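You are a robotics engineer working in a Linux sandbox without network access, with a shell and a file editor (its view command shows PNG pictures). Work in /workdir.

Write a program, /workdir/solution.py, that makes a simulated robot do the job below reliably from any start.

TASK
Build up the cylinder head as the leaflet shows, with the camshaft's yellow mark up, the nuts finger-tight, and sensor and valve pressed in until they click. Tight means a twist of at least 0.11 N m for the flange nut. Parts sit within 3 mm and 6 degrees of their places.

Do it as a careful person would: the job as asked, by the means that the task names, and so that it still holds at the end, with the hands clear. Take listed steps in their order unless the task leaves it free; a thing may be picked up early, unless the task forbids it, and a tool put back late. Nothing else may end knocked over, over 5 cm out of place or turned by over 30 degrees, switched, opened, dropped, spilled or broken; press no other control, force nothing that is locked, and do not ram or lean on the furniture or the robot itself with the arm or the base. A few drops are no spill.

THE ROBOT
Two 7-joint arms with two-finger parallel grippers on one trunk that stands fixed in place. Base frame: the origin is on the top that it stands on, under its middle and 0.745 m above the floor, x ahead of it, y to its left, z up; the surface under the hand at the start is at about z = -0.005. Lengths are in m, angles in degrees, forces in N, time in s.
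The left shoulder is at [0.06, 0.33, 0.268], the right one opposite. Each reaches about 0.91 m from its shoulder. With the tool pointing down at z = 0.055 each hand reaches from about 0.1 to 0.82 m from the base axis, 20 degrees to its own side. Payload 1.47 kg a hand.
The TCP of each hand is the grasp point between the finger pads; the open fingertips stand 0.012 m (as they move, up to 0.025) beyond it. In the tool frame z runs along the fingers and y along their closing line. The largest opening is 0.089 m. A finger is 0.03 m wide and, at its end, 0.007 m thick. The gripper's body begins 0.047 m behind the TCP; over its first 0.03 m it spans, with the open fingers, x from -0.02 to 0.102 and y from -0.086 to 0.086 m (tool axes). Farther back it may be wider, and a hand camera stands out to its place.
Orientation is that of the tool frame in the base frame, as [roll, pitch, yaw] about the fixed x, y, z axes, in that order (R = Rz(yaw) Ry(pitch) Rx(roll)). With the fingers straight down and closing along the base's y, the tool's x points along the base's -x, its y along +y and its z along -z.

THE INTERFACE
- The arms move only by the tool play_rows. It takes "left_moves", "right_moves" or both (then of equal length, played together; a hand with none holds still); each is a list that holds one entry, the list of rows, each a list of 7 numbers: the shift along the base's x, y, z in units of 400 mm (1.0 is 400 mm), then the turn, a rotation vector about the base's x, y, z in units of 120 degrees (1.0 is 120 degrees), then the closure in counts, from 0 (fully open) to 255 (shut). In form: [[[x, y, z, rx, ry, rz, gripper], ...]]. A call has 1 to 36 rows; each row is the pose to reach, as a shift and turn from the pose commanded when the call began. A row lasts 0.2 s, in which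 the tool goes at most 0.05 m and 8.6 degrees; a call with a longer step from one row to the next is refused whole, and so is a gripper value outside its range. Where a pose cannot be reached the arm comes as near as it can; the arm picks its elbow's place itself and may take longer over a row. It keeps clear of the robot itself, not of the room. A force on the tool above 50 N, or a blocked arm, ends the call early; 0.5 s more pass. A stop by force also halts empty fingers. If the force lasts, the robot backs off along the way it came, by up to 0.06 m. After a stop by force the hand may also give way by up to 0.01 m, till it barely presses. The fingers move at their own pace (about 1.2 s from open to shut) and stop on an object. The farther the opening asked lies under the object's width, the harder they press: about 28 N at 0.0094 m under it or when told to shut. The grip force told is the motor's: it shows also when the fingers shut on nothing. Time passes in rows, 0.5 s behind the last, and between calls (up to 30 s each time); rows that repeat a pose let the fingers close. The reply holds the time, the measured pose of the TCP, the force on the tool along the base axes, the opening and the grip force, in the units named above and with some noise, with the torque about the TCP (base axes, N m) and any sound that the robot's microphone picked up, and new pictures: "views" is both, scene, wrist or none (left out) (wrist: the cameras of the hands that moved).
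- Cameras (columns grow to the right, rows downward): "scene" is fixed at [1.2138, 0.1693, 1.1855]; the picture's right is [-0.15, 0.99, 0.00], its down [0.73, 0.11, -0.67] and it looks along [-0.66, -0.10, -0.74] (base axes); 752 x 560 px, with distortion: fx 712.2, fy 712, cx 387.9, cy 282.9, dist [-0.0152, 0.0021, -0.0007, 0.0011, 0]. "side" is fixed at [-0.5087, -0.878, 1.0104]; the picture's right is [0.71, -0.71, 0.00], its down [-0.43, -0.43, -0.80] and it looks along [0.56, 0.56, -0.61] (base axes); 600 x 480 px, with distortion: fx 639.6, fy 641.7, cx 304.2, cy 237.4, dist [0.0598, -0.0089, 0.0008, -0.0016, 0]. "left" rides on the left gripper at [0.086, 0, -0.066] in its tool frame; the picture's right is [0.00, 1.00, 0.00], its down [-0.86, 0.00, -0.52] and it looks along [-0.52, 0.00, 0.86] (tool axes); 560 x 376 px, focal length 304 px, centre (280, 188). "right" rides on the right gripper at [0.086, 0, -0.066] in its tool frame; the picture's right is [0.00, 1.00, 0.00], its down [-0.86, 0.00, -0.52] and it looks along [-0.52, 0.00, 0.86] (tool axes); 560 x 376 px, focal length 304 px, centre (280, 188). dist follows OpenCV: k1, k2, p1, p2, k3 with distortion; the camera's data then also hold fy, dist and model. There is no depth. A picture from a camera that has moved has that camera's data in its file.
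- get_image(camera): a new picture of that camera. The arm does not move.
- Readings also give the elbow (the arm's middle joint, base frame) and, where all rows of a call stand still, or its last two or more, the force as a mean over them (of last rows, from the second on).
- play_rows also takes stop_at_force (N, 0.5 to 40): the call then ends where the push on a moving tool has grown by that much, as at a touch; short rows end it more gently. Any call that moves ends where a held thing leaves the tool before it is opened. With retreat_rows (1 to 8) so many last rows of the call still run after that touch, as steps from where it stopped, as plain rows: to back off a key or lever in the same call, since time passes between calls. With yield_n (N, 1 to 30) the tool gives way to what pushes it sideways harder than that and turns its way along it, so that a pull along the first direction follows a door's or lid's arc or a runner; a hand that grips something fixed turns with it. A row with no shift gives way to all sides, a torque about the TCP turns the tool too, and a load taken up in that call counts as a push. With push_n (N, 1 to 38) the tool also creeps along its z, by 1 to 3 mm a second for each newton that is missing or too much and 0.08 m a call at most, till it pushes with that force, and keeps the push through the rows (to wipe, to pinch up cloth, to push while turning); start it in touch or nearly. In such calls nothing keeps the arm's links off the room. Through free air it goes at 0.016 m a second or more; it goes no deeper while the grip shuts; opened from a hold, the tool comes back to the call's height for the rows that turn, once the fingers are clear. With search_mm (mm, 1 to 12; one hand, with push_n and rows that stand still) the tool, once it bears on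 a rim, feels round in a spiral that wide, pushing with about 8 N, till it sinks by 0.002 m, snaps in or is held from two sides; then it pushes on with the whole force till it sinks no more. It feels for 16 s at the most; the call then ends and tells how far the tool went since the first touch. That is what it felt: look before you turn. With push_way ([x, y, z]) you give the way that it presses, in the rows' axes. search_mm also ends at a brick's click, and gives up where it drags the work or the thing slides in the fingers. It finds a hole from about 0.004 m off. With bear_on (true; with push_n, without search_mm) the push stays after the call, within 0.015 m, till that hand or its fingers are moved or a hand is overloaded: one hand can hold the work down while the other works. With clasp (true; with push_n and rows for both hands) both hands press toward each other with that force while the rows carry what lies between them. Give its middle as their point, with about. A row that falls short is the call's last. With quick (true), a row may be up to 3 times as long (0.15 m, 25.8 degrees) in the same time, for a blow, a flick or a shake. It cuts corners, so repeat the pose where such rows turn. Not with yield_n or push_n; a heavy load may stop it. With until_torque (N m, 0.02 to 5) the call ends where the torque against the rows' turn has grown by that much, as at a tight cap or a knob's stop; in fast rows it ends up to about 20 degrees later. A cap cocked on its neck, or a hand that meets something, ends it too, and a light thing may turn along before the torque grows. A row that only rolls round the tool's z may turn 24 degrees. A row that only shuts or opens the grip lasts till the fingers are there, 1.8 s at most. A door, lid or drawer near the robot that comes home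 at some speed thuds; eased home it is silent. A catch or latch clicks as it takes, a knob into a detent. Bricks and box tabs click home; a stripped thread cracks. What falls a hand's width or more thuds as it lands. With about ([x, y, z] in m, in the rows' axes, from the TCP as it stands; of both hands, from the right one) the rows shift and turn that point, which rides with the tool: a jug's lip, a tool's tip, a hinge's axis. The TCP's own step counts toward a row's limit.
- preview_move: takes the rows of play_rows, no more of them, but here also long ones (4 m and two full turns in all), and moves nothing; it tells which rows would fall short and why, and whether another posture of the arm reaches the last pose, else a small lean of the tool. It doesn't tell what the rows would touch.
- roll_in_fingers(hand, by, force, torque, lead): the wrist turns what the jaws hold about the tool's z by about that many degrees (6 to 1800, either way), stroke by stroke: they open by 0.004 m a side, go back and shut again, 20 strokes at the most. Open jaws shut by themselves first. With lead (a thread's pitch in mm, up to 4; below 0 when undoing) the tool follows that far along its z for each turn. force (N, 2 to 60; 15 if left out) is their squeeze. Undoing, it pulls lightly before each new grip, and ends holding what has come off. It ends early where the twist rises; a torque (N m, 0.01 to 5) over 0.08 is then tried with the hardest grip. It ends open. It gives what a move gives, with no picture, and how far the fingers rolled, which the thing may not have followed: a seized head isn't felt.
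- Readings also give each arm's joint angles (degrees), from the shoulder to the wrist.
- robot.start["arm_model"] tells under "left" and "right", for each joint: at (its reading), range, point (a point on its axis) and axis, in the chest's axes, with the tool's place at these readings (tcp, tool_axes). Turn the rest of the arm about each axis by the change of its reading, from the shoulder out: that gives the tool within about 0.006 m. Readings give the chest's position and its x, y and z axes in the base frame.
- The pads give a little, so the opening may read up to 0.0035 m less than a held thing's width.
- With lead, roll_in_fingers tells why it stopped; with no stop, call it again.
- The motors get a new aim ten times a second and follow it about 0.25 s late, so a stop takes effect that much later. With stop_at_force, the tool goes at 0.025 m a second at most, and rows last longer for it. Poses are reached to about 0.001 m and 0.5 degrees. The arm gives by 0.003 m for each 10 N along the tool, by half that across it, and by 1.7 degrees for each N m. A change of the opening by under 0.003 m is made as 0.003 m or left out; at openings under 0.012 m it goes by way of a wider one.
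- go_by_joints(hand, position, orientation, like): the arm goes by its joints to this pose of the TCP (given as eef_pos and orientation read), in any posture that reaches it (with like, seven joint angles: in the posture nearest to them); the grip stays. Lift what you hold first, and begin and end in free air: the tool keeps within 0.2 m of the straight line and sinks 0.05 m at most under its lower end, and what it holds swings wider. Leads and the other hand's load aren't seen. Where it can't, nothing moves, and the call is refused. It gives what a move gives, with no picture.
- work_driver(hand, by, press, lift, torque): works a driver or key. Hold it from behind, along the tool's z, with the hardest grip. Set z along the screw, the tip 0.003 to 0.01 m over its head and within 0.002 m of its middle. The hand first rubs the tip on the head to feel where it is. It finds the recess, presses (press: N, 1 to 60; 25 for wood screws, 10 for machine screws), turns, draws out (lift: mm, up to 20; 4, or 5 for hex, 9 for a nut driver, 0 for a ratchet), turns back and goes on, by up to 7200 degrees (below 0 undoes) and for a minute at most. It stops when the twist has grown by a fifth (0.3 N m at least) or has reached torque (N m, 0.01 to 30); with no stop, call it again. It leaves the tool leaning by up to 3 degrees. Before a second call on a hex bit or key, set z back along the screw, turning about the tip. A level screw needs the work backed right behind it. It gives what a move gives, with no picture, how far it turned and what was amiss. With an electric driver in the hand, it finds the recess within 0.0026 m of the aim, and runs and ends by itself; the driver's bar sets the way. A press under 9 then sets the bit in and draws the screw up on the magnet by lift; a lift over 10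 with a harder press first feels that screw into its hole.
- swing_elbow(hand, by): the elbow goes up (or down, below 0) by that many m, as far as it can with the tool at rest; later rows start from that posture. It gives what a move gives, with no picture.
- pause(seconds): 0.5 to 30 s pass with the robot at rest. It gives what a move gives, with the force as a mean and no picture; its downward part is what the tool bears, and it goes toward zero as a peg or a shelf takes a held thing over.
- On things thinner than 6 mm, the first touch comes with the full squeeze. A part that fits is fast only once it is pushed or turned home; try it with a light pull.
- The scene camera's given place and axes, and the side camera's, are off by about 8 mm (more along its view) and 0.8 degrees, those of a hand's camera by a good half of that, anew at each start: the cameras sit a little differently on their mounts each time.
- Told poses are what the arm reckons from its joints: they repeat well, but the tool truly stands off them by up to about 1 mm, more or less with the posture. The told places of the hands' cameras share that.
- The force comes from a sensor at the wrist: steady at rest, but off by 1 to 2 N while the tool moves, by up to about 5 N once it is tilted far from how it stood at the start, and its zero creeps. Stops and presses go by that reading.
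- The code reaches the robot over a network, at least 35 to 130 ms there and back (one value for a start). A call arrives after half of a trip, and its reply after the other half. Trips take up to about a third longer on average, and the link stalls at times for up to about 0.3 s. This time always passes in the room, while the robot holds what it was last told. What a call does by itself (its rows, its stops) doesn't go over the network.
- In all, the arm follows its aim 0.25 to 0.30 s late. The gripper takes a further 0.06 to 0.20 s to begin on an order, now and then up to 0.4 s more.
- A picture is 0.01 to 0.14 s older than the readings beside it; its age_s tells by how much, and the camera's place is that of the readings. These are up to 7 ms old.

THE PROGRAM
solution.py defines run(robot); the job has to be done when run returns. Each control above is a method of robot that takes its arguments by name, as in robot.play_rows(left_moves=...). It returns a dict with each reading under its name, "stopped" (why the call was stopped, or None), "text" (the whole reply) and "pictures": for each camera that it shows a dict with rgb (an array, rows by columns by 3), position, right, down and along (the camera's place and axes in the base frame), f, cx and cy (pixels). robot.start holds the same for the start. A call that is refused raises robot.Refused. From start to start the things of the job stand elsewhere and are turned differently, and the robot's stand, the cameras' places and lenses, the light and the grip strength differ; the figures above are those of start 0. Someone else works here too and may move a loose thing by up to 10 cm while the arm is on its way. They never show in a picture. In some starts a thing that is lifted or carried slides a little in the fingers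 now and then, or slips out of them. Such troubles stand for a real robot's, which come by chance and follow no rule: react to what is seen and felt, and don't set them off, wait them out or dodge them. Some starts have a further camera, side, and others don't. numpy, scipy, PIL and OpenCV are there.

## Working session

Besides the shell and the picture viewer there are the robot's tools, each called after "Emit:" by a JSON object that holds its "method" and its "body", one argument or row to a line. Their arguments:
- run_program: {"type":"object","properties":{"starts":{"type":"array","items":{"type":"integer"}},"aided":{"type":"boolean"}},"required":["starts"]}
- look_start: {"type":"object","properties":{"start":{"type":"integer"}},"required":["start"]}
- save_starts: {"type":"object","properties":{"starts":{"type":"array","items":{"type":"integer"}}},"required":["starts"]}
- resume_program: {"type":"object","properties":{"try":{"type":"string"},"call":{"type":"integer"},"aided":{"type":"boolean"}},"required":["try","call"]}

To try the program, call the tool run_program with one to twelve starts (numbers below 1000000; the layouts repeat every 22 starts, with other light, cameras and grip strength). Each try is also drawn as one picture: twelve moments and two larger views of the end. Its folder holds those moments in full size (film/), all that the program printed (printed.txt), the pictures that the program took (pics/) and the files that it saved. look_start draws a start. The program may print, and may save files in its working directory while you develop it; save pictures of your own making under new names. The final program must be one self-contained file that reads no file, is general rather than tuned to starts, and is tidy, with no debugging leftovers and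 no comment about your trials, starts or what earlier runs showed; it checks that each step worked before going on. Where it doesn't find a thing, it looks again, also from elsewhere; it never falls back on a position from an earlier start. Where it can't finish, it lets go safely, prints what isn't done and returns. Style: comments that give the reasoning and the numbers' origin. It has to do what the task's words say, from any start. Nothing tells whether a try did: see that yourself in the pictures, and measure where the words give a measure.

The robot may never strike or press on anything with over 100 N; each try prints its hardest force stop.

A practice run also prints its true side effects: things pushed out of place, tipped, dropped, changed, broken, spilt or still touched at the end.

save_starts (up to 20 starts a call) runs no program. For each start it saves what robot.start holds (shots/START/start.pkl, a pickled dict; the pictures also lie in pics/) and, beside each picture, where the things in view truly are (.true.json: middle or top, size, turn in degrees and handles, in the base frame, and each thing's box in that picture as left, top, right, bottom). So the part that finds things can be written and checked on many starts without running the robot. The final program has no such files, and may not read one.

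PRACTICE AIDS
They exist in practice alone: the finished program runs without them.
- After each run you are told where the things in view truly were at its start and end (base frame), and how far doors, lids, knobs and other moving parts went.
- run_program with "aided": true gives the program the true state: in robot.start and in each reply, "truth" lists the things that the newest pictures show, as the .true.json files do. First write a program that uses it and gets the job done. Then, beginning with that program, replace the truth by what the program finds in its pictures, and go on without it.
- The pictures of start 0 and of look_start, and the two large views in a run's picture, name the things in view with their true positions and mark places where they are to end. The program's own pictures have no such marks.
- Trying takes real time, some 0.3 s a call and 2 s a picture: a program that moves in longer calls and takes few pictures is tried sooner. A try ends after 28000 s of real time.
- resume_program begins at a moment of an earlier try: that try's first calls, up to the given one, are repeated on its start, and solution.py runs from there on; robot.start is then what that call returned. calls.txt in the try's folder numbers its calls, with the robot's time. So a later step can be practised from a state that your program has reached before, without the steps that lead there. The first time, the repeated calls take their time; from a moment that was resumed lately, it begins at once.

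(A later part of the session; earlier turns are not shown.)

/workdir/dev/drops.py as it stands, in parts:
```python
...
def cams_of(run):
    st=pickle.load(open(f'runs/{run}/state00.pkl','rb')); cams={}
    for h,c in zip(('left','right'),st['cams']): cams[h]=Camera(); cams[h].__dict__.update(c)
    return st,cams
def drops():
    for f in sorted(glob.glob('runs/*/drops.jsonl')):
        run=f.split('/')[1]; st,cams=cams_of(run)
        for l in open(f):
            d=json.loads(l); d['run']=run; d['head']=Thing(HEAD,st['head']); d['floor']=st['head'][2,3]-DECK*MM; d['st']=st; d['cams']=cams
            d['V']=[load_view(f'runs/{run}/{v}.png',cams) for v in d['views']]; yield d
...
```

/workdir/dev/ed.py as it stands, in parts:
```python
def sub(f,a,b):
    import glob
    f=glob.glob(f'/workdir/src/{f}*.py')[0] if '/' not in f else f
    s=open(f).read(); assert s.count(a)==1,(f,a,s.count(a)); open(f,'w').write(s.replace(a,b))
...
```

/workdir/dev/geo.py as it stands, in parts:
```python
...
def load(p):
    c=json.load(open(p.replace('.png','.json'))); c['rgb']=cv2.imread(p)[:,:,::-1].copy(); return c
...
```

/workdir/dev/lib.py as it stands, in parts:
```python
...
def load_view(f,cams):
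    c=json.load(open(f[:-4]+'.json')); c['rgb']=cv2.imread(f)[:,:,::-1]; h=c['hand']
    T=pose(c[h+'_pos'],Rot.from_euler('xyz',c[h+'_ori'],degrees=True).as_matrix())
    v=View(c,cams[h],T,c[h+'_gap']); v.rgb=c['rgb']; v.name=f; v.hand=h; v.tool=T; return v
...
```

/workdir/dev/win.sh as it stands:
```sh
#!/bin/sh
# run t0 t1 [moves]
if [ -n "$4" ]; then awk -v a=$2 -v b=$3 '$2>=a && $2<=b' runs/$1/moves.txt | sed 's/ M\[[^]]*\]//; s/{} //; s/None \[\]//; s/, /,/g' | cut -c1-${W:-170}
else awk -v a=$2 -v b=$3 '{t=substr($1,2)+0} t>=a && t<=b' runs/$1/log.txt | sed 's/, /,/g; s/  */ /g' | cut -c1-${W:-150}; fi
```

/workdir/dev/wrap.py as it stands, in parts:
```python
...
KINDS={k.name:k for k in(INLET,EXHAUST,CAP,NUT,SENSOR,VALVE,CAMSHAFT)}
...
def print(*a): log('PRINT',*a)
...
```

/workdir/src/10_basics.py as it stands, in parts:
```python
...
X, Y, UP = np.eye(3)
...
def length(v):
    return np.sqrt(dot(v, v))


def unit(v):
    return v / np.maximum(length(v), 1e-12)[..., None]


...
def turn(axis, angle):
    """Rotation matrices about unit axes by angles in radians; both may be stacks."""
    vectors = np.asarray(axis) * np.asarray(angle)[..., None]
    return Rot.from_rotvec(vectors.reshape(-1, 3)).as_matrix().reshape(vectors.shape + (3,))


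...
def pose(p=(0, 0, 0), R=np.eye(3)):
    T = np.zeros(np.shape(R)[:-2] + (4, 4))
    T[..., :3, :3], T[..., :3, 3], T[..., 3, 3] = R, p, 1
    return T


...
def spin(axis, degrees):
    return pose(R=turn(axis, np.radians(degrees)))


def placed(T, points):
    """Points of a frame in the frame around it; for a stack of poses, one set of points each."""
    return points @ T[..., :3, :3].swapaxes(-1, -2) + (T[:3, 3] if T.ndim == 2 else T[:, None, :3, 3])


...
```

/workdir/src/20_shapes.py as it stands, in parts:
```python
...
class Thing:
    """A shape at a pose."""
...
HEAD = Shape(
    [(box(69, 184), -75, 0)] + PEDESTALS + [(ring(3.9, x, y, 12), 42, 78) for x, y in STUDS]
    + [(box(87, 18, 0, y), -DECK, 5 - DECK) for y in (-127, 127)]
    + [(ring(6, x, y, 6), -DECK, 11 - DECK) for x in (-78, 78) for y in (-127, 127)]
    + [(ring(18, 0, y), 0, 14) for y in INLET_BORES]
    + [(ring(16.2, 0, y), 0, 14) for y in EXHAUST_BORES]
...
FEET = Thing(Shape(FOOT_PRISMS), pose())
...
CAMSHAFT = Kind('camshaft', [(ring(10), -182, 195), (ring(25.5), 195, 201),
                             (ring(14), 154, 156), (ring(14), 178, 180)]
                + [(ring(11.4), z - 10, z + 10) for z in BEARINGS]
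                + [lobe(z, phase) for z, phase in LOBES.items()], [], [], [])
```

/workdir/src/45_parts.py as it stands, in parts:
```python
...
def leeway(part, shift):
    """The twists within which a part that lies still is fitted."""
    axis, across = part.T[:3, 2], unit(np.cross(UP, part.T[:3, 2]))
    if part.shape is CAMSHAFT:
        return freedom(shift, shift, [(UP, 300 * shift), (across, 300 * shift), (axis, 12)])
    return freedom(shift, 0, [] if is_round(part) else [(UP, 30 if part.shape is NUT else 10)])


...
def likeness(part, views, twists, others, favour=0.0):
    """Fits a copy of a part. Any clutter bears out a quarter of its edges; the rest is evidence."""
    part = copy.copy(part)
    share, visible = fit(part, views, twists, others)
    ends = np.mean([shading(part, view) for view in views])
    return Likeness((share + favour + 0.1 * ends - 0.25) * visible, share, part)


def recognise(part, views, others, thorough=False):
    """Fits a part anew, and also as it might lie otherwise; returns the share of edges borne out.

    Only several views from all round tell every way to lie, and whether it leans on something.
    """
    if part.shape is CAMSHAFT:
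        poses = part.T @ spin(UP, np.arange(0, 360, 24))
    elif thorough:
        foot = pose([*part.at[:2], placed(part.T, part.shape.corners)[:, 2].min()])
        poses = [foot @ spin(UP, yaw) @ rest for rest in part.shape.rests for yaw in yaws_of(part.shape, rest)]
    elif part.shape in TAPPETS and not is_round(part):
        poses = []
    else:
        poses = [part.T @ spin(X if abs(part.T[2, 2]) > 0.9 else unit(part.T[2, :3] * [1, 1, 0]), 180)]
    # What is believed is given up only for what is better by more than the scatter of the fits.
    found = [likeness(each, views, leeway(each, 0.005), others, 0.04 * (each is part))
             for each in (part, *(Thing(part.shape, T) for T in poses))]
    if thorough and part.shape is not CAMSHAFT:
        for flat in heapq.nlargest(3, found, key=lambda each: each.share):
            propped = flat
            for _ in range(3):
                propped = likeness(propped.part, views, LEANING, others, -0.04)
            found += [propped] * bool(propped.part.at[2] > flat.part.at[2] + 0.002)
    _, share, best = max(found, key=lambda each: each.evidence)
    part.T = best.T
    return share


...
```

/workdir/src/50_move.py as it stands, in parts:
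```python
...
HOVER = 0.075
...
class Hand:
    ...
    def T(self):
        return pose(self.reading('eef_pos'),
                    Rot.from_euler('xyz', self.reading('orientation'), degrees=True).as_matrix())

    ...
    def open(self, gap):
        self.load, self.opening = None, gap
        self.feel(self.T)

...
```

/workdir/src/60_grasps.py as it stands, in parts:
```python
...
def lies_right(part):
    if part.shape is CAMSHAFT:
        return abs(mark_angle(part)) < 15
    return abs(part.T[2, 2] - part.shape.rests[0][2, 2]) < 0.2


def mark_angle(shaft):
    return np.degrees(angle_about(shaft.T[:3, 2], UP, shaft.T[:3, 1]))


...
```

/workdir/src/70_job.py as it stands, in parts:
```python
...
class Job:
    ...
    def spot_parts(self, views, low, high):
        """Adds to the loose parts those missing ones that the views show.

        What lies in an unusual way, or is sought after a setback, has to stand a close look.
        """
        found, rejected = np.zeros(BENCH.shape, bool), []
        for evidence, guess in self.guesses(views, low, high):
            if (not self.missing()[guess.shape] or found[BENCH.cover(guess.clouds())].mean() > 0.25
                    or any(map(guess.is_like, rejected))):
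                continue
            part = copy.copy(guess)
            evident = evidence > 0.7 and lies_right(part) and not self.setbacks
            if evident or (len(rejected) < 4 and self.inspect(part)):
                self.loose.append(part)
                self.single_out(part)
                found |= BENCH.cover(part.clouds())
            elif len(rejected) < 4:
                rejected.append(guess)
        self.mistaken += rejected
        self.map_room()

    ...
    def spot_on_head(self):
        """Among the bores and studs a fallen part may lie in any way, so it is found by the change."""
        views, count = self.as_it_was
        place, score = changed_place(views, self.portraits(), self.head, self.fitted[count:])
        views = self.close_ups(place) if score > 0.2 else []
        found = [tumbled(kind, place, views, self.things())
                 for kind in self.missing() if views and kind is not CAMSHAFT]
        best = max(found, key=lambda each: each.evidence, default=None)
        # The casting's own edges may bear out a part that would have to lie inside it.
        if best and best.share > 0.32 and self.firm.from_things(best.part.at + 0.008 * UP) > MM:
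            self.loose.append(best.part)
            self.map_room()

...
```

```bash
cd /workdir && cat src/50_move.py src/35_fit.py
```

```text
# ---------------------------------------------------------------------------- moving a hand

# From this height over its goal, the hand has a last look and then goes straight down.
HOVER = 0.075
# A posture that costs more than this has the elbow down or the shoulder wound up.
CONTORTED = 150


class Hand:
    """One arm with its gripper and camera. The load is what it holds, placed in the tool's frame."""

    def __init__(self, robot, side):
        self.robot, self.side, self.reply = robot, side, robot.start
        self.arm, self.camera = Arm(robot.start, side), Camera()
        self.opening, self.load, self.other, self.clicked = self.gap, None, None, False
        # What is added to the margins round the robot itself, when the controller has balked.
        self.wariness = 0
        # Only one arm works at a time; the other one reckons with this posture.
        self.resting = self.joints

    def reading(self, name):
        return np.array(self.reply[f'{self.side}_{name}'])

    @property
    def T(self):
        return pose(self.reading('eef_pos'),
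                    Rot.from_euler('xyz', self.reading('orientation'), degrees=True).as_matrix())

    @property
    def gap(self):
        return float(self.reading('finger_gap'))

    @property
    def joints(self):
        return self.reading('joint angles')

    @property
    def held(self):
        return Thing(self.load.shape, self.T @ self.load.T)

    def holding(self, load):
        """A copy of the hand with another load, to plan with."""
        twin = copy.copy(self)
        twin.load = load
        return twin

    def call(self, control, **arguments):
        """Runs a control and returns why it stopped, if it did."""
        self.reply = getattr(self.robot, control)(**arguments)
        stopped = self.reply['stopped'] or ''
        if re.search('heard:.*(snap|click)', self.reply['text']):
            self.clicked = self.other.clicked = True
        if self.load and ('left the tool' in stopped or self.gap < 0.005):
            part, self.load = self.held, None
            raise Lost(f'the {part.shape.name} slipped out of the fingers', part.at)
        return stopped

    def rows(self, T, step):
        """A straight move. It starts from the measured pose, so it mends what the last one missed."""
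        here = self.T
        shift, swing = (T - here)[:3, 3], Rot.from_matrix((T @ inverse(here))[:3, :3]).as_rotvec(True)
        count = int(min(max(length(shift) / step, length(swing) / 7) + 1, 36))
        return {f'{self.side}_moves': [[
            np.r_[share * shift / 0.4, share * swing / 120, 255 * max(1 - self.opening / FULL_GAP, 0)]
            .tolist() for share in np.arange(1, count + 1) / count]]}

    def feel(self, T, step=0.005, **how):
        """Moves in a way that may meet something; returns why it stopped, if it did."""
        rows = self.rows(T, step)
        shift = (T - self.T)[:3, 3]
        if length(shift) > 0.02:
            short = re.findall(r'short by ([.\d]+) m and ([.\d]+)', self.robot.preview_move(**rows)['text'])
            # On the way up, the hand gains more room than a small swerve costs it.
            if (np.array(short, float).reshape(-1, 2) > ((0.01, 6) if shift[2] > 0.02 else (0.003, 2))).any():
                self.wariness += 0.004
                raise Failed('the arm cannot go straight there')
        return self.call('play_rows', **rows, **how)

    def move(self, T, step=0.03):
        if self.feel(T, step):
            raise Failed('the hand met something')

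    def lower(self, T, step):
        """Goes down to a pose, or until it touches; returns how far above the pose it is then."""
        self.feel(T, step, stop_at_force=5)
        return (self.T - T)[2, 3]

    def press(self, force, depth):
        """Presses down up to a force, by some depth at most. After a click, 18 N takes a plug home.

        The arm gives 0.3 to 0.8 mm for each newton, so a step of 1.2 mm adds 4 N at most. Under
        the load it also bends sideways, which would jam a plug, so each step yields to that.
        """
        unloaded, start = self.reading('ft_force'), self.T
        asked = push = gone = np.zeros(3)
        for _ in range(int((depth + force * 0.8 * MM) / 0.0012) + 1):
            step = np.r_[push[:2] * 0.2 * MM, -0.0012]
            self.feel(pose(step) @ self.T)
            asked, gone = asked + step, (self.T - start)[:3, 3]
            push = self.reading('ft_force') - unloaded
            if push[2] > (18 if self.clicked else force) or -gone[2] > depth:
                break
        self.feel(pose(gone - asked) @ self.T)

    def open(self, gap):
        self.load, self.opening = None, gap
        self.feel(self.T)

    def look(self):
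        # A row that stands still lets the arm settle first: pictures are older than readings.
        self.feel(self.T, views='wrist')
        return View(self.reply['pictures'][self.side], self.camera, self.T, self.gap)

    def swept_by_load(self):
        """Points on the load. The camshaft can pivot in the jaws until it meets the gripper, at 35 degrees."""
        if not self.load:
            return np.zeros((0, 3))
        sag = 35 * np.sign(self.load.T[0, 2]) * (self.load.shape is CAMSHAFT)
        return np.concatenate([placed(spin(Y, angle) @ self.load.T, self.load.shape.corners[::7])
                               for angle in {0, sag}])

    def clearance(self, tools, room):
        points = np.r_[skin(round(self.gap, 2), 0.012), self.swept_by_load()]
        return room.clearance(placed(tools, points)).min(-1)

    def slack(self, postures, room):
        """How much nearer the arm might come to anything, in each posture.

        The controller keeps an arm up to 28 mm from itself and the trunk, as they are modelled
        here, and up to 42 mm from the other arm.
        """
        arm, other = self.arm, (self.other.arm.balls(self.other.resting), self.other.arm.radii)
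        balls, outer = arm.balls(postures), arm.link > 2
        shoulder = balls[:, arm.link < 2], arm.radii[arm.link < 2]
        carried = placed(arm.tool(postures), self.swept_by_load())
        gaps = [(room.clearance(balls) - arm.radii - 0.012)[:, outer & (arm.link < 6)]]
        for own, body, margin in ((outer, TRUNK, 0.028), (outer, other, 0.042), (arm.link > 4, shoulder, 0.028)):
            gaps += [distance_to(balls[:, own], *body) - arm.radii[own] - margin - self.wariness,
                     distance_to(carried, *body) - 0.012]
        return np.concatenate(gaps, 1).min(1)

    def posture(self, T, room, near=None):
        """The easiest clear posture for a pose, or the nearest to another, and its cost."""
        postures, best = self.arm.postures(T), (None, np.inf)
        cost = self.arm.strain(postures, T) if near is None else length(postures - near)
        for batch in np.split(cost.argsort(), range(4, len(cost), 40)):
            if not len(batch) or best[1] < cost[batch[0]]:
                break
            slack = self.slack(postures[batch], room)
            total = np.where(slack > 0, cost[batch] + 3000 * np.maximum(0.015 - slack, 0), np.inf)
            if total.min() < best[1]:
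                best = postures[batch[total.argmin()]], total.min()
        return best

    def stance(self, T, room, height=HOVER):
        """The posture in free air from which the arm gets smoothly down to a pose, or None."""
        below, cost = self.posture(T, room)
        top = self.free_air(raised(T, height), room)
        for step in np.linspace(T, top, 2 + int((top - T)[2, 3] / 0.04))[1:]:
            above = self.posture(step, room, below)[0] if cost < CONTORTED else None
            if above is None or self.arm.sweep(below, above) > 0.08:
                return None
            below = above
        return below

    def free_air(self, T, room):
        """The pose, raised until hand and load have 25 mm of room."""
        for height in np.arange(0, 0.6, 0.01):
            if self.clearance(raised(T, height), room) >= 0.025:
                return raised(T, height)
        raise Failed('there is no free air above the place')

    def travel(self, T, room, stance=None):
        """Goes straight up into free air, and from there by the joints to the free air over a pose."""
        if stance is None:
            stance, cost = self.posture(self.free_air(T, room), room)
            if cost > CONTORTED:
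                raise Failed('the place is out of reach')
        if self.clearance(self.T, room) < 0.02:
            self.move(self.free_air(self.T, room), 0.02)
        self.swing(stance, room)

    def stations(self, ends, room):
        """Postures that a way may lead through: over and around its ends, and high over the bench."""
        tools = self.arm.tool(ends)
        steps = np.r_[np.outer((0.05, 0.11, 0.16, 0.22, 0.32), UP), level(ring(0.12, corners=5), 0.05)]
        places = [(pose(step) @ T, end) for end, T in zip(ends, tools) for step in steps]
        places += [(raised(self.outstretched(yaw, 0.36), height), None)
                   for yaw in range(-120, 121, 30) for height in {0, -0.17 * bool(self.load)}]
        if self.load:
            sides = np.r_[ring(0.12, corners=8), ring(0.22, corners=8)]
            places += [(self.free_air(pose((*side, z - T[2, 3])) @ T, room), end)
                       for end, T in zip(ends, tools) for side in sides for z in tools[:, 2, 3]]
        found = [self.posture(T, room, near) for T, near in places]
        return [posture for posture, cost in found if cost < np.inf]

    def swing(self, goal, room):
        """Takes the cheapest clear chain of joint moves; a stop costs as much as 30 degrees of travel.

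        A part that slips rolls about as far as it fell. So a load is kept low for as long as may be.
        """
        ends = np.array([self.joints, goal])
        postures = np.array([*ends, *self.stations(ends, room)])
        cost = length((postures[:, None] - postures) * [1, 2, 1, 1, 0.5, 0.5, 0.3]) + 30
        if self.load:
            places = placed(self.arm.tool(postures), self.load.at[None])
            lines = np.linspace(places, places.swapaxes(0, 1), 9)
            cost *= ((lines[..., 2] - room.floor)**2).mean(0) + 0.05**2
            # Ways that lead straight through something are tried last.
            cost[room.from_things(lines).min(0) < 0.015] *= 20
        here = refusals = 0
        clear = functools.cache(lambda a, b: self.way_is_clear(postures[a], postures[b], room))
        while here != 1:
            following = dijkstra(cost, indices=1, return_predecessors=True)[1]
            if following[here] < 0 or refusals > 2:
                self.wariness += 0.004 * bool(refusals)
                raise Failed('there is no clear way')
            a = here
            while a != 1 and clear(a, following[a]):
                a = following[a]
            if a == 1 and self.go_by_joints(postures[following[here]]):
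                here = following[here]
                continue
            if a == 1:
                a, refusals, postures[here] = here, refusals + 1, self.joints
                clear.cache_clear()
            cost[a, following[a]] = cost[following[a], a] = np.inf

    def outstretched(self, yaw, radius):
        """A pose high over the bench, in the direction yaw from the shoulder."""
        place = self.arm.shoulder + turn(UP, np.radians(yaw)) @ [radius, 0, 0.15]
        return pose(place) @ pointing_down(yaw)

    def way_is_clear(self, start, goal, room):
        """From a tight spot, any way will do on which it gets no tighter."""
        postures = np.linspace(start, goal, 3 + int(abs(goal - start).max() / 2))
        return all(spare.min() > min(spare[0], 0) - MM for spare in (
            self.clearance(self.arm.tool(postures), room) - 0.015, self.slack(postures, room)))

    def go_by_joints(self, goal):
        """Turns all joints evenly to a posture; returns whether the controller went along.

        On a wide or sagging arc, or a long move through odd postures, it may seek a posture and
        a way of its own, blind to the room. Such moves are cut into pieces.
        """
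        def in_one_piece(postures, points):
            bulge = length(points - np.linspace(points[0], points[-1], len(points))).max()
            odd = postures[:, 5].min() < 25 or abs(postures[:, 4]).max() > 70
            return (bulge < 0.17 and points[:, 2].min() > points[[0, -1], 2].min() - 0.035
                    and not (odd and np.ptp(postures, axis=0).max() > 22))

        postures, most = np.linspace(self.joints, goal, 33), 32
        while len(postures) > 1 and most:
            tools = self.arm.tool(postures[:most + 1])
            end = max((k for k in range(1, len(tools))
                       if in_one_piece(postures[:k + 1], tools[:k + 1, :3, 3])), default=1)
            try:
                stopped = self.call(
                    'go_by_joints', hand=self.side, position=tools[end, :3, 3].tolist(),
                    orientation=Rot.from_matrix(tools[end, :3, :3]).as_euler('xyz', True).tolist(),
                    like=postures[end].tolist())
            except self.robot.Refused:
                most = end // 2
                continue
            if stopped or abs(self.joints - postures[end]).max() > 60:
                raise Failed('the arm did not get where it was sent')
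            postures = postures[end:]
        return len(postures) == 1


class EdgeScan:
    """A thing's edges as one picture should show them, and the edges that it does show nearby."""

    STEP = 0.5

    def __init__(self, thing, view, twists, others):
        edges = thing.shape.edges(placed(inverse(thing.T), view.eye))
        start, end = (placed(thing.T, points) for points in edges)
        span = view.project(end) - view.project(start)
        pieces = np.clip(np.ceil(length(span) / 4), 1, 80).astype(int)
        edge = np.repeat(np.arange(len(span)), pieces)
        share = np.concatenate([(np.arange(n) + 0.5) / n for n in pieces])
        points = start[edge] + share[:, None] * (end - start)[edge]
        seen = view.sees(points, [thing, *others])
        points, edge = points[seen], edge[seen]
        self.weight = (length(span) / pieces)[edge]
        if len(points):
            pixels, along = view.project(points), unit(span[edge])
            across = along[:, ::-1] * [1, -1]
            self.rates = np.array([
                dot(view.project(points + t[:3] + np.cross(t[3:], points - thing.at)) - pixels, across)
                for t in twists])
            self.half = int(min(1.2 * length(self.rates.T).max() + 4, 60) / self.STEP)
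            self.peaks = self.scan(view, pixels, along, across)

    def scan(self, view, pixels, along, across):
        """Edge strength, 0 to 1, across each sample; zero except where the change is steepest."""
        offsets = self.STEP * np.arange(-self.half, self.half + 1)
        lines = pixels[:, None] + offsets[:, None] * across[:, None]
        # Shadows change brightness but not colour, so colour counts for more.
        before, on, after = (view.sample(lines + side * along[:, None]) * np.float32([1, 2, 1])
                             for side in (-1.2, 0, 1.2))
        slope = length(ndimage.gaussian_filter1d(before + on + after, 1.6, 1, 1)) / 3 / self.STEP
        askew = length(ndimage.gaussian_filter1d(after - before, 1.6, 1)) / 2.4
        strength = np.maximum(slope**2 - 2 * askew**2, 0)
        return (slope == ndimage.maximum_filter1d(slope, 3, 1)) * strength / (strength + 0.04**2)

    def blur(self, pixels):
        reach = int(3 * pixels / self.STEP)
        falloff = -0.5 * (np.arange(-reach, reach + 1) * self.STEP / pixels)**2
        self.ridges = np.exp(ndimage.grey_dilation(np.log(self.peaks + 1e-4), structure=falloff[None]))

    def matched(self, amounts):
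        """The length of edge, in px, that is borne out after so much of each twist."""
        place = np.clip(amounts @ self.rates / self.STEP + self.half, 0, 2 * self.half - 0.01)
        low, rows = place.astype(int), np.arange(len(self.weight))
        below, above = self.ridges[rows, low], self.ridges[rows, low + 1]
        return (below + (above - below) * (place - low)) @ self.weight


def freedom(shift=0.0, rise=0.0, turns=()):
    """Twists for a fit: a level shift, a change of height, and turns as (axis, degrees)."""
    twists = [np.r_[size * way, 0, 0, 0] for size, way in ((shift, X), (shift, Y), (rise, UP)) if size]
    return np.array(twists + [np.r_[0, 0, 0, np.radians(size) * axis] for axis, size in turns])


def fit(thing, views, twists, others=()):
    """Moves a thing, within the twists, onto its edges in the pictures.

    Returns the share of its visible edges that the pictures bear out, and their length in px.
    """
    random = np.random.default_rng(0)
    for scale, sharpness, tries in ((1, 1.6, 400), (0.4, 1.0, 150), (0.15, 0.7, 50)):
        scans = [EdgeScan(thing, view, twists * scale, others) for view in views]
        scans = [scan for scan in scans if len(scan.weight)]
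        if not scans:
            return 0, 0
        for scan in scans:
            scan.blur(sharpness)
        best = np.zeros(len(twists))
        for spread, count in ((1, tries), (0.4, 50), (0.2, 40), (0.08, 30)):
            amounts = np.r_[[best], best + random.uniform(-spread, spread, (count, len(twists)))]
            matched = sum(scan.matched(amounts) for scan in scans)
            best = amounts[matched.argmax()]
        thing.T = nudged(thing.T, best @ twists * scale)
    visible = sum(scan.weight.sum() for scan in scans)
    return matched.max() / visible, visible
```

```bash
cd /workdir && cat dev/drops.py dev/all.sh dev/x40.py dev/build.sh dev/f.sh; ls dev
```

```text
__name__='x'; import sys; ARGS=sys.argv[1:]; sys.argv=['x','0','0']
exec(open('dev/plan.py').read()); fit=real_fit
def cams_of(run):
    st=pickle.load(open(f'runs/{run}/state00.pkl','rb')); cams={}
    for h,c in zip(('left','right'),st['cams']): cams[h]=Camera(); cams[h].__dict__.update(c)
    return st,cams
def drops():
    for f in sorted(glob.glob('runs/*/drops.jsonl')):
        run=f.split('/')[1]; st,cams=cams_of(run)
        for l in open(f):
            d=json.loads(l); d['run']=run; d['head']=Thing(HEAD,st['head']); d['floor']=st['head'][2,3]-DECK*MM; d['st']=st; d['cams']=cams
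            d['V']=[load_view(f'runs/{run}/{v}.png',cams) for v in d['views']]; yield d
def search_views(d):
    n=int(d['views'][0][1:])-1; V=[]
    while n>0 and json.load(open(f"runs/{d['run']}/v{n:03d}.json"))['stack'][-1:]==['search']: V.append(load_view(f"runs/{d['run']}/v{n:03d}.png",d['cams'])); n-=1
    return V
def labelled(last,runs=('029','034','035')):
    "yields run, view, believed Thing, truth entry or None, head"
    for r in sorted(glob.glob('runs/*')):
        run=r[5:]
        if run[:3] not in runs or not glob.glob(r+'/state00.pkl'): continue
        st,cams=cams_of(run); head=Thing(HEAD,st['head'])
        for f in sorted(glob.glob(r+'/v*.json')):
            d=json.load(open(f))
            if d['stack'][-1:]!=[last]: continue
            v=load_view(f[:-5]+'.png',cams); v.d=d
            if d['load']: p=Thing(KINDS[d['load'][0]],v.tool@np.array(d['load'][1]))
            else:
                aim=placed(v.tool,.02*UP)-HOVER*UP
                p=min((Thing(KINDS[n],np.array(T)) for n,T in d['loose']),key=lambda t:length(t.at-aim))
                if length(p.at-aim)>.03: continue
            tr=[t for t in d['truth'] or [] if t['name']==p.shape.name and math.dist(t['centre'],p.at)<.012]
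            yield run,v,p,tr[0] if tr else None,head
#!/bin/sh
cd /workdir; export OMP_NUM_THREADS=1 OPENBLAS_NUM_THREADS=1
for n in ${@:-0 1 2 3 4 5 6 7 8 9 10 11 12 13 14 15 16 17 18 19 20 21}; do echo $n; done | xargs -P2 -I{} sh -c 'timeout 240 python -u dev/plan.py {} > /tmp/plan{}.txt 2>&1 || echo "  TIMEOUT/CRASH" >> /tmp/plan{}.txt'
for n in ${@:-0 1 2 3 4 5 6 7 8 9 10 11 12 13 14 15 16 17 18 19 20 21}; do grep 'layout\|FAILED\|TIMEOUT\|Error\|cpu.*{' /tmp/plan$n.txt | cut -c1-150 | tail -12; done

P_DROP=.2
def _run(robot):
    job=D['job']=Job(robot); job.persist(job.begin,attempts=3)
    rng=np.random.default_rng(int(abs(job.head.at[0])*1e7)); S={'when':None}
    def drop(hand):
        log('INJECT',S['when'],hand.load.shape.name,mm(hand.held.at)); S['when']=None; at=hand.held.at; hand.open(hand.gap+.012); raise Lost('injected drop',at)
    _go,_cl,_call=Hand.go_by_joints,Job.check_load,Hand.call
    def go(hand,goal):
        if hand.load and S['when']=='way':
            _go(hand,hand.joints+(goal-hand.joints)*rng.uniform(.15,.6)); drop(hand)
        return _go(hand,goal)
    def cl(job,hand):
        _cl(job,hand)
        if S['when']=='lift':
            with contextlib.suppress(Failed):
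                if job.room.from_things(hand.T[:3,3])>.075: hand.move(raised(hand.T,.02)@spin(Y,20*(abs(hand.T[2,2])>.9)))
            drop(hand)
        if S['when']=='hover' and 'bring' in D['stack']:
            with contextlib.suppress(Failed):
                hand.move(pose([*rng.uniform(-.014,.014,2),0])@hand.T); hand.lower(raised(hand.T,-rng.uniform(0,.025)),.005)
            if hand.load: drop(hand)
            raise Lost('injected drop',hand.T[:3,3])
    def call(h,control,**k):
        r=_call(h,control,**k)
        if control=='roll_in_fingers' and S['short'] and h.gap>.012: raise StopIteration
        return r
    _ti=Job.tighten
    def ti(job,hand,T):
        z=hand.T[2,3]
        try: _ti(job,hand,T)
        except StopIteration: log('   short nut sank',mm(z-hand.T[2,3])); job.let_go(hand,hand.gap)
    Hand.go_by_joints,Job.check_load,Hand.call,Job.tighten=go,cl,call,ti
    for n,seat in enumerate(job.seats):
        S['short']=n>12
        S['when']=rng.choice(['lift','way','hover'],p=[.15,.35,.5]) if rng.uniform()<P_DROP*(1.8 if n>8 else .8) and D['t']<500+115*n and seat.shape is not CAMSHAFT else None
        if D['t']>3000: log('PRINT out of dev time at',n); break
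        if not job.persist(job.install,seat,attempts=6):
            log('PRINT GAVE UP',seat.shape.name)
            if seat not in job.fitted: job.fitted.append(seat)
    job.persist(job.put_back,attempts=2)
    job.tour(job.at_work or job.hands[0],[job.head.T@looking_at((0,0,.03),.33,0,10)])
    log('PRINT tilts',[t['tilt'] for t in D['truth'] or []])
    job.persist(job.finish)

_cp2=changed_place
def changed_place(*a):
    p,s=_cp2(*a); return p,s+.12
#!/bin/sh
cd /workdir && cat src/[0-9]*.py dev/wrap.py $1 > solution.py && python -c "import solution" && wc -l solution.py
#!/bin/sh
sh /workdir/dev/win.sh ${R:-040}_start$1 $2 $3 | grep -v 'fit \|  gap\| gap \|install\|STATE\|OTHER\|missing {} odd \[\]' | sed 's/ c[0-9]*\]/]/; s/stopped in row.*//; s/{.stop_at_force.: 5}//; s/PRINT Setback: //; s/flange //; s/bearing //; s/ tappet//; s/recognise/rec/' | uniq -f1 | cut -c1-120; echo
all.sh
ba.py
ba0.pkl
base.py
body.py
build.sh
cal.pkl
crop.py
drops.py
e1.py
e2.py
ed.py
f.sh
fb2.py
fitbody.py
geo.py
hm.py
hm2.py
kin.py
last.sh
lib.py
mc.py
mock.py
mont.py
ortho.py
plan.py
pr.sh
pv.pkl
rank.py
s1.py
scan.sh
show.py
st
state.py
sv.py
t1.py
t10.py
t11.py
t12.py
t13.py
t14.py
t15.py
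t16.py
t17.py
t18.py
t19.py
t2.py
t20.py
t21.py
t22.py
t23.py
t24.py
t25.py
t28.py
t3.py
t30.py
t31.py
t4.py
t5.py
t6.py
t7.py
t8.py
t9.py
tk.py
top.py
truth.py
win.sh
wrap.py
x1.py
x10.py
x11.py
x12.py
x13.py
x14.py
x15.py
x16.py
x2.py
x3.py
x35.py
x36.py
x38.py
x39.py
x4.py
x40.py
x5.py
x6.py
x7.py
x8.py
x9.py
```

```bash
cd /workdir && cat dev/plan.py; cat dev/mock.py | head -60; ls runs/041_start127/state* runs/041_start125/state*
```

```text
exec(open('dev/lib.py').read()); exec(open('dev/mock.py').read())
KINDS={k.name:k for k in(INLET,EXHAUST,CAP,NUT,SENSOR,VALVE,CAMSHAFT)}
def set_leaflet(job,st):
    job.leaflet=st['leaflet'] if 'leaflet' in st else leaflet_in(cv2.erode(job.clutter,disc(0)))
    job.clutter[job.leaflet>0]=0
class M2(Mock):
    width=0
    def play_rows(s,views=None,stop_at_force=None,push_n=None,search_mm=None,push_way=None,**k):
        r=Mock.play_rows(s,**k); h='left' if 'left_moves' in k else 'right'
        if r[h+'_finger_gap']<s.width: r[h+'_finger_gap']=s.width; s.held=True
        elif getattr(s,'held',0): s.width=0; s.held=False
        r['text']='heard: snap'; r['stopped']=None; return r
    def roll_in_fingers(s,hand,**k):
        s.r=dict(s.r); s.r['text']='rose to the torque'; s.r[hand+'_finger_gap']=.021; s.width=0; s.held=False; return s.r
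def restore(s):
    st=pickle.load(open(f'dev/st/{s}.pkl','rb')); job=Job(M2(s)); job.head=Thing(HEAD,st['head'])
    job.clutter,job.bench,job.tall=st['clutter'],st['bench'],st['tall']; set_leaflet(job,st)
    job.loose=[Thing(KINDS[n],T) for n,T in st['loose']]; job.seats=[Thing(KINDS[n],T) for n,T in st['seats']]
    job.map_room()
    for h in job.hands: job.park(h)
    return job
def ypr(T):
    z=T[:3,2]; return f'yaw {heading(np.cross(-UP,T[:3,1])*-1):.0f} lean {np.degrees(np.arccos(min(1,-z[2])))*np.sign(-T[2,0]+1e-6):.0f}'
real_rec=recognise; real_inspect=Job.inspect
if __name__=='__main__': recognise=lambda *a,**k:1
HT=[]
real_fit=fit; Hand.look=lambda s:s.T
fit=lambda *a,**k:(1,100); Job.square_up=lambda *a:0; Job.check_camshaft=lambda *a:0; Job.tighten=lambda s,h,T:s.let_go(h,.02)
_pick,_lay,_bring=Job.pick,Job.lay_down,Job.bring
VERB=len(sys.argv)==2
def pick(s,part,hand,g):
    s.map_room(part); c=s.crowding(g)
    if VERB or c>60: print('  pick',part.shape.name,part.at.round(3),hand.side,ypr(g.T),'open+',round((g.opening-g.width)*1e3),'crowd',round(c))
    o=Hand.open
    def op(h,gap):
        if gap==0 and h is hand and length(h.T[:3,3]-g.T[:3,3])<.01: h.robot.width=g.width
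        o(h,gap)
    Hand.open=op
    try:_pick(s,part,hand,g)
    finally: Hand.open=o
def lay(s,hand,T): print('  LAY',hand.load.shape.name,T[:3,3].round(3),ypr(T)); _lay(s,hand,T)
def bring(s,seat,hand):
    T=_bring(s,seat,hand)
    if VERB: print('  into',ypr(T),'crowd',round(s.crowding(Option(T,hand.gap+.007))),hand.joints.round(),'cpu',round(time.process_time()))
    return T
Job.pick,Job.lay_down,Job.bring=pick,lay,bring
_go=Hand.go_by_joints; _sw=Hand.swing; CUR=[]
def go(h,goal):
    if h.load: CUR.append(placed(h.arm.tool(np.linspace(h.joints,goal,20)),h.load.at[None])[:,0,2].max())
    return _go(h,goal)
def sw(h,*a):
    CUR.clear(); _sw(h,*a)
    if h.load: HT.append((round(max(CUR)*100),len(CUR)))
Hand.go_by_joints,Hand.swing=go,sw
if __name__=='__main__':
  for s in map(int,sys.argv[1:]):
    t=time.process_time(); job=restore(s); print('layout',s)
    def nosurvey(): raise Failed('survey')
    job.survey=nosurvey
    for seat in job.seats:
        try: job.install(seat)
        except Failed as e:
            if 'boss' not in str(e): print('  FAILED',seat.shape.name,seat.at.round(3),e)
            for h in job.hands: h.open(.05)
            if seat not in job.fitted: job.fitted.append(seat)
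    c=Counter(job.hands[0].robot.calls); print('  cpu',round(time.process_time()-t),dict(c),'H',*sorted(h for h,_ in HT)[8:],'legs',sum(n for _,n in HT),'portraits',len(job.as_it_was[0]),flush=True)
def load_state(path):
    st=pickle.load(open('/workdir/runs/'+path,'rb')); n=int(re.search(r'start(\d+)',path)[1])
    job=Job(M2(n%22)); job.head=Thing(HEAD,st['head']); job.clutter,job.bench,job.tall=st['clutter'],st['bench'],st['tall']; set_leaflet(job,st)
    job.loose=[Thing(KINDS[n],T) for n,T in st['loose']]; job.seats=[Thing(KINDS[n],T) for n,T in st['seats']]; job.fitted=[job.seats[k] for k in st['fitted']]
    for h,c in zip(job.hands,st['cams']): h.camera.__dict__.update(c)
    job.map_room()
    for h in job.hands: job.park(h)
    return job
def run_views(run,last=None):
    job=load_state(run+'/state00.pkl'); cams={h.side:h.camera for h in job.hands}
    for f in sorted(glob.glob(f'/workdir/runs/{run}/v*.png')):
        d=json.load(open(f[:-4]+'.json'))
        if last is None or d['stack'][-1] in last:
            v=load_view(f,cams); v.d=d; yield job,v
class Mock:
    class Refused(Exception): pass
    def __init__(s,n):
        s.n=n; s.start=pickle.load(open(f'/workdir/shots/{n}/start.pkl','rb')); s.r=dict(s.start); s.A={h:Arm(s.start,h) for h in('left','right')}
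        s.q={h:np.array(s.start[h+'_joint angles']) for h in s.A}; s.calls=[]
        s.V=[(json.load(open(f[:-4]+'.json')),f) for f in sorted(glob.glob(f'/workdir/survey/{n}/v*.png'))]
    def rep(s,h):
        T=s.A[h].tool(s.q[h]); s.r=dict(s.r); s.r.update({h+'_eef_pos':T[:3,3].tolist(),h+'_orientation':Rot.from_matrix(T[:3,:3]).as_euler('xyz',True).tolist(),h+'_joint angles':s.q[h].tolist()}); return s.r
    def preview_move(s,**k): return {'text':'every row is in reach'}
    def play_rows(s,views=None,**k):
        h='left' if 'left_moves' in k else 'right'; T=s.A[h].tool(s.q[h])
        for r in k[h+'_moves'][0][-1:]:
            Q=s.A[h].postures(nudged(T,np.r_[np.array(r[:3])*.4,np.radians(r[3:6])*120]))
            s.q[h]=Q[length(Q-s.q[h]).argmin()]
        s.rep(h); s.r[h+'_finger_gap']=FULL_GAP*(1-r[6]/255); s.calls.append('r')
        if views:
            e=placed(s.A[h].tool(s.q[h]),CAMERA_AT); c,f=min((v for v in s.V if v[0]['hand']==h),key=lambda v:length(v[0]['position']-e))
            s.r['pictures']={h:{**{k:c[k] for k in('position','right','down','along','f','cx','cy')},'rgb':cv2.imread(f)[:,:,::-1]}}
        return s.r
    def go_by_joints(s,hand,position,orientation,like):
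        P=s.A[hand].tool(np.linspace(s.q[hand],like,20))[:,:3,3]; d=unit(P[-1]-P[0])
        if length(np.cross(P-P[0],d)).max()>.2 or P[:,2].min()<min(P[0,2],P[-1,2])-.05: s.calls.append('X'); raise s.Refused
        s.q[hand]=np.array(like); s.calls.append('J'); return s.rep(hand)
runs/041_start125/state00.pkl
runs/041_start125/state01.pkl
runs/041_start125/state02.pkl
runs/041_start125/state03.pkl
runs/041_start125/state04.pkl
runs/041_start125/state05.pkl
runs/041_start125/state06.pkl
runs/041_start125/state07.pkl
runs/041_start125/state08.pkl
runs/041_start127/state00.pkl
runs/041_start127/state01.pkl
runs/041_start127/state02.pkl
runs/041_start127/state03.pkl
runs/041_start127/state04.pkl
runs/041_start127/state05.pkl
runs/041_start127/state06.pkl
runs/041_start127/state07.pkl
```

```bash
cd /workdir && R=041 sh dev/f.sh 125 800 1300 | head -90
```

```text
[802] rec camshaft v092 tilt 88 true share 0.63 moved [-0.0,-0.1,-0.2] 0.8 deg mark -2.9
[813] lay_down [515.1,76.0,29.7] yaw 90 lean -20
[814] play_rows {} z 120.6 F [-0.3,-1.9,1.0] 
[814] the camshaft slipped out of the fingers.
[814] search [137.6,-76.4,106.4]
[833] CHANGE v087 v094 4 4 [322.5,-74.4,182.0] score 0.09 true []
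[853] pick camshaft [190.9,-62.4,14.6] right yaw -78 lean 4 w 31.0 open 43.0
[866] rec camshaft v101 tilt 88 true share 0.59 moved [0.9,-0.2,0.2] 175.3 deg mark 179.4
[866] the camshaft lies otherwise than it seemed.
[866] pick camshaft [191.8,-62.6,14.8] right yaw -79 lean 21 w 22.8 open 29.8
[875] rec camshaft v102 tilt 88 true share 0.70 moved [-0.2,-0.1,0.5] 1.4 deg mark -179.2
[881] play_rows  z 33.9 F [0.8,0.2,1.0] 
[886] lay_down [515.7,73.6,31.5] yaw 88 lean 21
[916] play_rows  z 35.0 F [0.4,-0.2,-5.3] 
[920] pick camshaft [508.2,80.0,13.5] left yaw -90 lean 0 w 22.8 open 34.8
[941] rec camshaft v104 tilt 88 true share 0.69 moved [2.1,-0.3,0.5] 4.3 deg mark 135.2
[952] lay_down [316.3,271.6,32.1] yaw -122 lean 40
[970] pick camshaft [310.0,280.0,20.5] left yaw -120 lean 8 w 22.8 open 34.8
[975] rec camshaft v106 tilt 88 true share 0.61 moved [-7.6,4.2,-5.4] 31.4 deg mark 130.8
[975] the camshaft lies otherwise than it seemed.
[975] pick camshaft [302.4,284.2,15.1] left yaw -121 lean 0 w 22.8 open 34.8
[981] rec camshaft v107 tilt 88 true share 0.65 moved [-0.0,0.6,-0.1] 3.8 deg mark 127.0
[992] lay_down [316.3,271.6,32.1] yaw -122 lean 40
[1005] pick camshaft [310.0,280.0,20.5] left yaw -120 lean -8 w 22.8 open 34.8
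[1011] rec camshaft v109 tilt 88 true share 0.48 moved [-8.9,3.6,-4.0] 124.3 deg mark -33.5
[1011] the camshaft lies otherwise than it seemed.
[1011] pick camshaft [301.1,283.6,16.5] left yaw -121 lean 20 w 22.8 open 34.8
[1017] rec camshaft v110 tilt 88 true share 0.62 moved [0.2,0.7,-1.0] 165.7 deg mark 132.2
[1017] the camshaft lies otherwise than it seemed.
[1017] pick camshaft [301.3,284.3,15.4] left yaw -121 lean 8 w 22.8 open 29.8
[1024] rec camshaft v111 tilt 88 true share 0.68 moved [0.2,0.1,0.3] 0.1 deg mark 132.2
[1034] lay_down [318.5,272.9,33.5] yaw -122 lean 41
[1048] pick camshaft [310.0,280.0,20.4] left yaw -120 lean 8 w 22.8 open 34.8
[1054] rec camshaft v113 tilt 89 true share 0.24 moved [-8.7,5.2,-6.6] 149.5 deg mark -118.3
[1054] the camshaft is not where it was seen.
[1054] search [301.3,285.2,13.8]
[1070] pick camshaft [298.9,287.5,15.8] right yaw 58 lean 4 w 31.0 open 43.0
[1096] rec camshaft v118 tilt 88 true share 0.55 moved [-0.3,0.2,-0.2] 144.1 deg mark 140.6
[1096] the camshaft lies otherwise than it seemed.
[1096] pick camshaft [298.7,287.7,15.6] right yaw 58 lean -8 w 22.8 open 34.8
[1102] rec camshaft v119 tilt 88 true share 0.54 moved [0.1,-0.2,-0.6] 0.7 deg mark 139.9
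[1114] lay_down [318.6,273.1,33.5] yaw 58 lean -41
[1128] pick camshaft [310.0,280.0,20.5] left yaw -120 lean 8 w 22.8 open 34.8
[1147] rec camshaft v121 tilt 90 true share 0.10 moved [-5.0,3.7,0.4] 18.0 deg mark 82.7
[1147] the camshaft is not where it was seen.
[1147] search [305.0,283.7,20.9]
[1163] pick camshaft [289.3,292.4,14.8] right yaw 58 lean 8 w 31.0 open 43.0
[1186] rec camshaft v126 tilt 88 true share 0.62 moved [-0.2,-0.1,0.2] 163.5 deg mark 164.7
[1186] the camshaft lies otherwise than it seemed.
[1186] pick camshaft [289.1,292.4,15.0] right yaw -122 lean 10 w 22.8 open 34.8
[1196] rec camshaft v127 tilt 88 true share 0.67 moved [0.6,0.4,-0.5] 0.6 deg mark 164.1
[1207] lay_down [502.5,284.1,31.0] yaw 88 lean 30
[1224] pick camshaft [510.0,280.0,17.9] left yaw 90 lean -8 w 22.8 open 34.8
[1245] rec camshaft v129 tilt 88 true share 0.69 moved [2.6,0.2,-3.7] 8.6 deg mark 133.3
[1257] lay_down [356.1,349.0,33.3] yaw -122 lean -41
[1280] pick camshaft [350.0,360.0,20.2] left yaw 60 lean 0 w 22.8 open 29.8
[1288] rec camshaft v131 tilt 87 true share 0.40 moved [-10.3,4.6,-6.9] 166.0 deg mark -109.2
[1288] the camshaft lies otherwise than it seemed.
[1288] pick camshaft [339.7,364.6,13.3] left yaw 58 lean 0 w 22.8 open 34.8
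[1294] rec camshaft v132 tilt 87 true share 0.60 moved [0.0,0.2,0.5] 117.9 deg mark 132.9
[1294] the camshaft lies otherwise than it seemed.
[1294] pick camshaft [339.7,364.8,13.8] left yaw -123 lean 8 w 22.8 open 29.8
```

```bash
cd /workdir && cat dev/ed.py && cat > /tmp/e6.py <<'EOF'
exec(open('dev/ed.py').read())
sub('70',"""            evident = evidence > 0.7 and lies_right(part) and not self.setbacks
""","""            usual = part.shape is CAMSHAFT or lies_right(part)
            evident = evidence > 0.7 and usual and not self.setbacks
""")
sub('45',"""    if part.shape is CAMSHAFT:
        poses = part.T @ spin(UP, np.arange(0, 360, 24))
    elif thorough:""","""    if part.shape is CAMSHAFT:
        # It may have rolled aside, so its line is found before its turn.
        across = unit(np.cross(UP, part.T[:3, 2]))
        lines = (Thing(CAMSHAFT, pose(k * 0.008 * across) @ part.T) for k in range(-3, 4))
        line = likeliest(likeness(each, views, leeway(each, 0.005), others) for each in lines).part
        poses = line.T @ spin(UP, np.arange(0, 360, 24))
    elif thorough:""")
sub('45',"""    _, share, best = max(found, key=lambda each: each.evidence)
""","""    _, share, best = likeliest(found)
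""")
sub('45',"""def recognise(part""","""def likeliest(found):
    return max(found, key=lambda each: each.evidence, default=None)


def recognise(part""")
sub('70',"""        best = max(found, key=lambda each: each.evidence, default=None)
""","""        best = likeliest(found)
""")
EOF
python /tmp/e6.py && cat > /tmp/t40.py <<'EOF'
exec(open('dev/drops.py').read())
recognise=real_rec
for run in ARGS:
    st,cams=cams_of(run); head=Thing(HEAD,st['head'])
    for f in sorted(glob.glob(f'runs/{run}/v*.json')):
        d=json.load(open(f))
        if d['stack'][-1:] not in (['aim'],['pick']) or d['load']: continue
        v=load_view(f[:-5]+'.png',cams)
        aim=placed(v.tool,.02*UP)-HOVER*UP
        L=[Thing(KINDS[n],np.array(T)) for n,T in d['loose']]
        p=min(L,key=lambda t:length(t.at-aim)-.04*(t.shape is CAMSHAFT))
        if p.shape is not CAMSHAFT: continue
        T0=p.T; t=time.process_time()
        s=recognise(p,[v],[head,FEET]+[x for x in L if x is not p])
        print(run,f[-9:-5],'share %.2f'%s,'moved',((p.T-T0)[:3,3]*1e3).round(1),'mark %.1f'%mark_angle(p),'cpu %.1f'%(time.process_time()-t),flush=True)
EOF
export OMP_NUM_THREADS=1; timeout 300 python /tmp/t40.py 041_start125 041_start110 041_start115 041_start116 041_start118
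```

```text
def sub(f,a,b):
    import glob
    f=glob.glob(f'/workdir/src/{f}*.py')[0] if '/' not in f else f
    s=open(f).read(); assert s.count(a)==1,(f,a,s.count(a)); open(f,'w').write(s.replace(a,b))
def redef(f,name,new):
    import glob,re
    f=glob.glob(f'/workdir/src/{f}*.py')[0]; L=open(f).read().split('\n')
    i=[k for k,l in enumerate(L) if re.match(rf'\s*(def|class) {name}\b',l)]; assert len(i)==1,(name,i); i=i[0]
    ind=len(L[i])-len(L[i].lstrip()); j=i+1
    while j<len(L) and (not L[j].strip() or len(L[j])-len(L[j].lstrip())>ind): j+=1
    while not L[j-1].strip(): j-=1
    if not new:
        while j<len(L) and not L[j].strip(): j+=1
    open(f,'w').write('\n'.join(L[:i]+(new.strip('\n').split('\n') if new else [])+L[j:]))
041_start125 v091 share 0.58 moved [-0.2  0.8 -0. ] mark -2.1 cpu 1.4
041_start125 v092 share 0.63 moved [-0.  -0.1 -0.2] mark -2.9 cpu 1.2
041_start125 v101 share 0.57 moved [ 0.8 -0.1 -0.3] mark -169.6 cpu 1.3
041_start125 v102 share 0.70 moved [-0.2 -0.1  0.5] mark -179.2 cpu 1.0
041_start125 v104 share 0.69 moved [ 2.1 -0.3  0.5] mark 135.2 cpu 1.2
041_start125 v106 share 0.67 moved [-7.7  4.1 -4.6] mark 126.1 cpu 1.2
041_start125 v107 share 0.65 moved [-0.   0.6 -0.1] mark 127.0 cpu 1.1
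041_start125 v109 share 0.67 moved [-8.5  4.6 -5.4] mark 131.6 cpu 1.2
041_start125 v110 share 0.56 moved [-0.   0.1 -0.1] mark 135.6 cpu 1.0
041_start125 v111 share 0.68 moved [0.2 0.1 0.3] mark 132.2 cpu 1.2
041_start125 v113 share 0.64 moved [-11.6   6.8  -4.1] mark 137.5 cpu 1.2
041_start125 v118 share 0.54 moved [-0.3  0.2 -0.3] mark 140.3 cpu 1.4
041_start125 v119 share 0.54 moved [ 0.1 -0.2 -0.6] mark 139.9 cpu 1.4
041_start125 v121 share 0.66 moved [-20.9  11.9  -5.1] mark 163.7 cpu 1.0
041_start125 v126 share 0.62 moved [-0.2  0.  -0.1] mark 167.8 cpu 1.2
041_start125 v127 share 0.67 moved [ 0.6  0.4 -0.5] mark 164.1 cpu 1.1
041_start125 v129 share 0.69 moved [ 2.6  0.2 -3.7] mark 133.3 cpu 1.1
041_start125 v131 share 0.64 moved [-10.2   4.9  -6.1] mark 125.7 cpu 1.2
041_start125 v132 share 0.62 moved [0.1 0.2 0.8] mark 126.4 cpu 1.3
041_start125 v133 share 0.62 moved [0.7 0.3 1.7] mark 121.6 cpu 1.1
041_start125 v135 share 0.55 moved [-4.3  2.2 -4.8] mark 83.3 cpu 1.1
041_start125 v137 share 0.59 moved [-11.1   6.5  -3.8] mark 139.9 cpu 1.1
041_start125 v138 share 0.52 moved [-1.6  0.7  0.8] mark 120.3 cpu 1.3
041_start125 v139 share 0.63 moved [0.7 0.9 1. ] mark 126.8 cpu 1.1
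041_start125 v141 share 0.62 moved [-6.9  4.5 -5. ] mark 143.7 cpu 1.1
041_start125 v142 share 0.64 moved [-0.1  0.3 -0.6] mark 136.9 cpu 1.1
041_start125 v144 share 0.59 moved [-6.7  4.7 -4.4] mark 120.1 cpu 1.2
041_start125 v146 share 0.64 moved [-9.7  6.8 -6.3] mark 106.8 cpu 1.0
041_start125 v148 share 0.59 moved [21.3  0.8 -2.7] mark 125.6 cpu 1.1
041_start110 v097 share 0.59 moved [-0.3  0.1  0.3] mark -2.1 cpu 1.4
041_start115 v089 share 0.65 moved [-0.1  0.8 -0.2] mark -1.1 cpu 1.4
041_start115 v091 share 0.61 moved [1.3 1.4 0.8] mark -3.3 cpu 1.4
041_start116 v074 share 0.55 moved [-0.2  1.1 -1.8] mark 1.0 cpu 1.4
041_start118 v112 share 0.71 moved [-1.3 -0.1  0. ] mark -0.5 cpu 1.2
```

```bash
cd /workdir && grep -n "likeliest" src/*.py && grep -n "usual" src/70_job.py
```

```text
src/45_parts.py:64:def likeliest(found):
src/45_parts.py:77:        line = likeliest(likeness(each, views, leeway(each, 0.005), others) for each in lines).part
src/45_parts.py:95:    _, share, best = likeliest(found)
src/70_job.py:182:        best = likeliest(found)
149:        What lies in an unusual way, or is sought after a setback, has to stand a close look.
157:            usual = part.shape is CAMSHAFT or lies_right(part)
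158:            evident = evidence > 0.7 and usual and not self.setbacks
```

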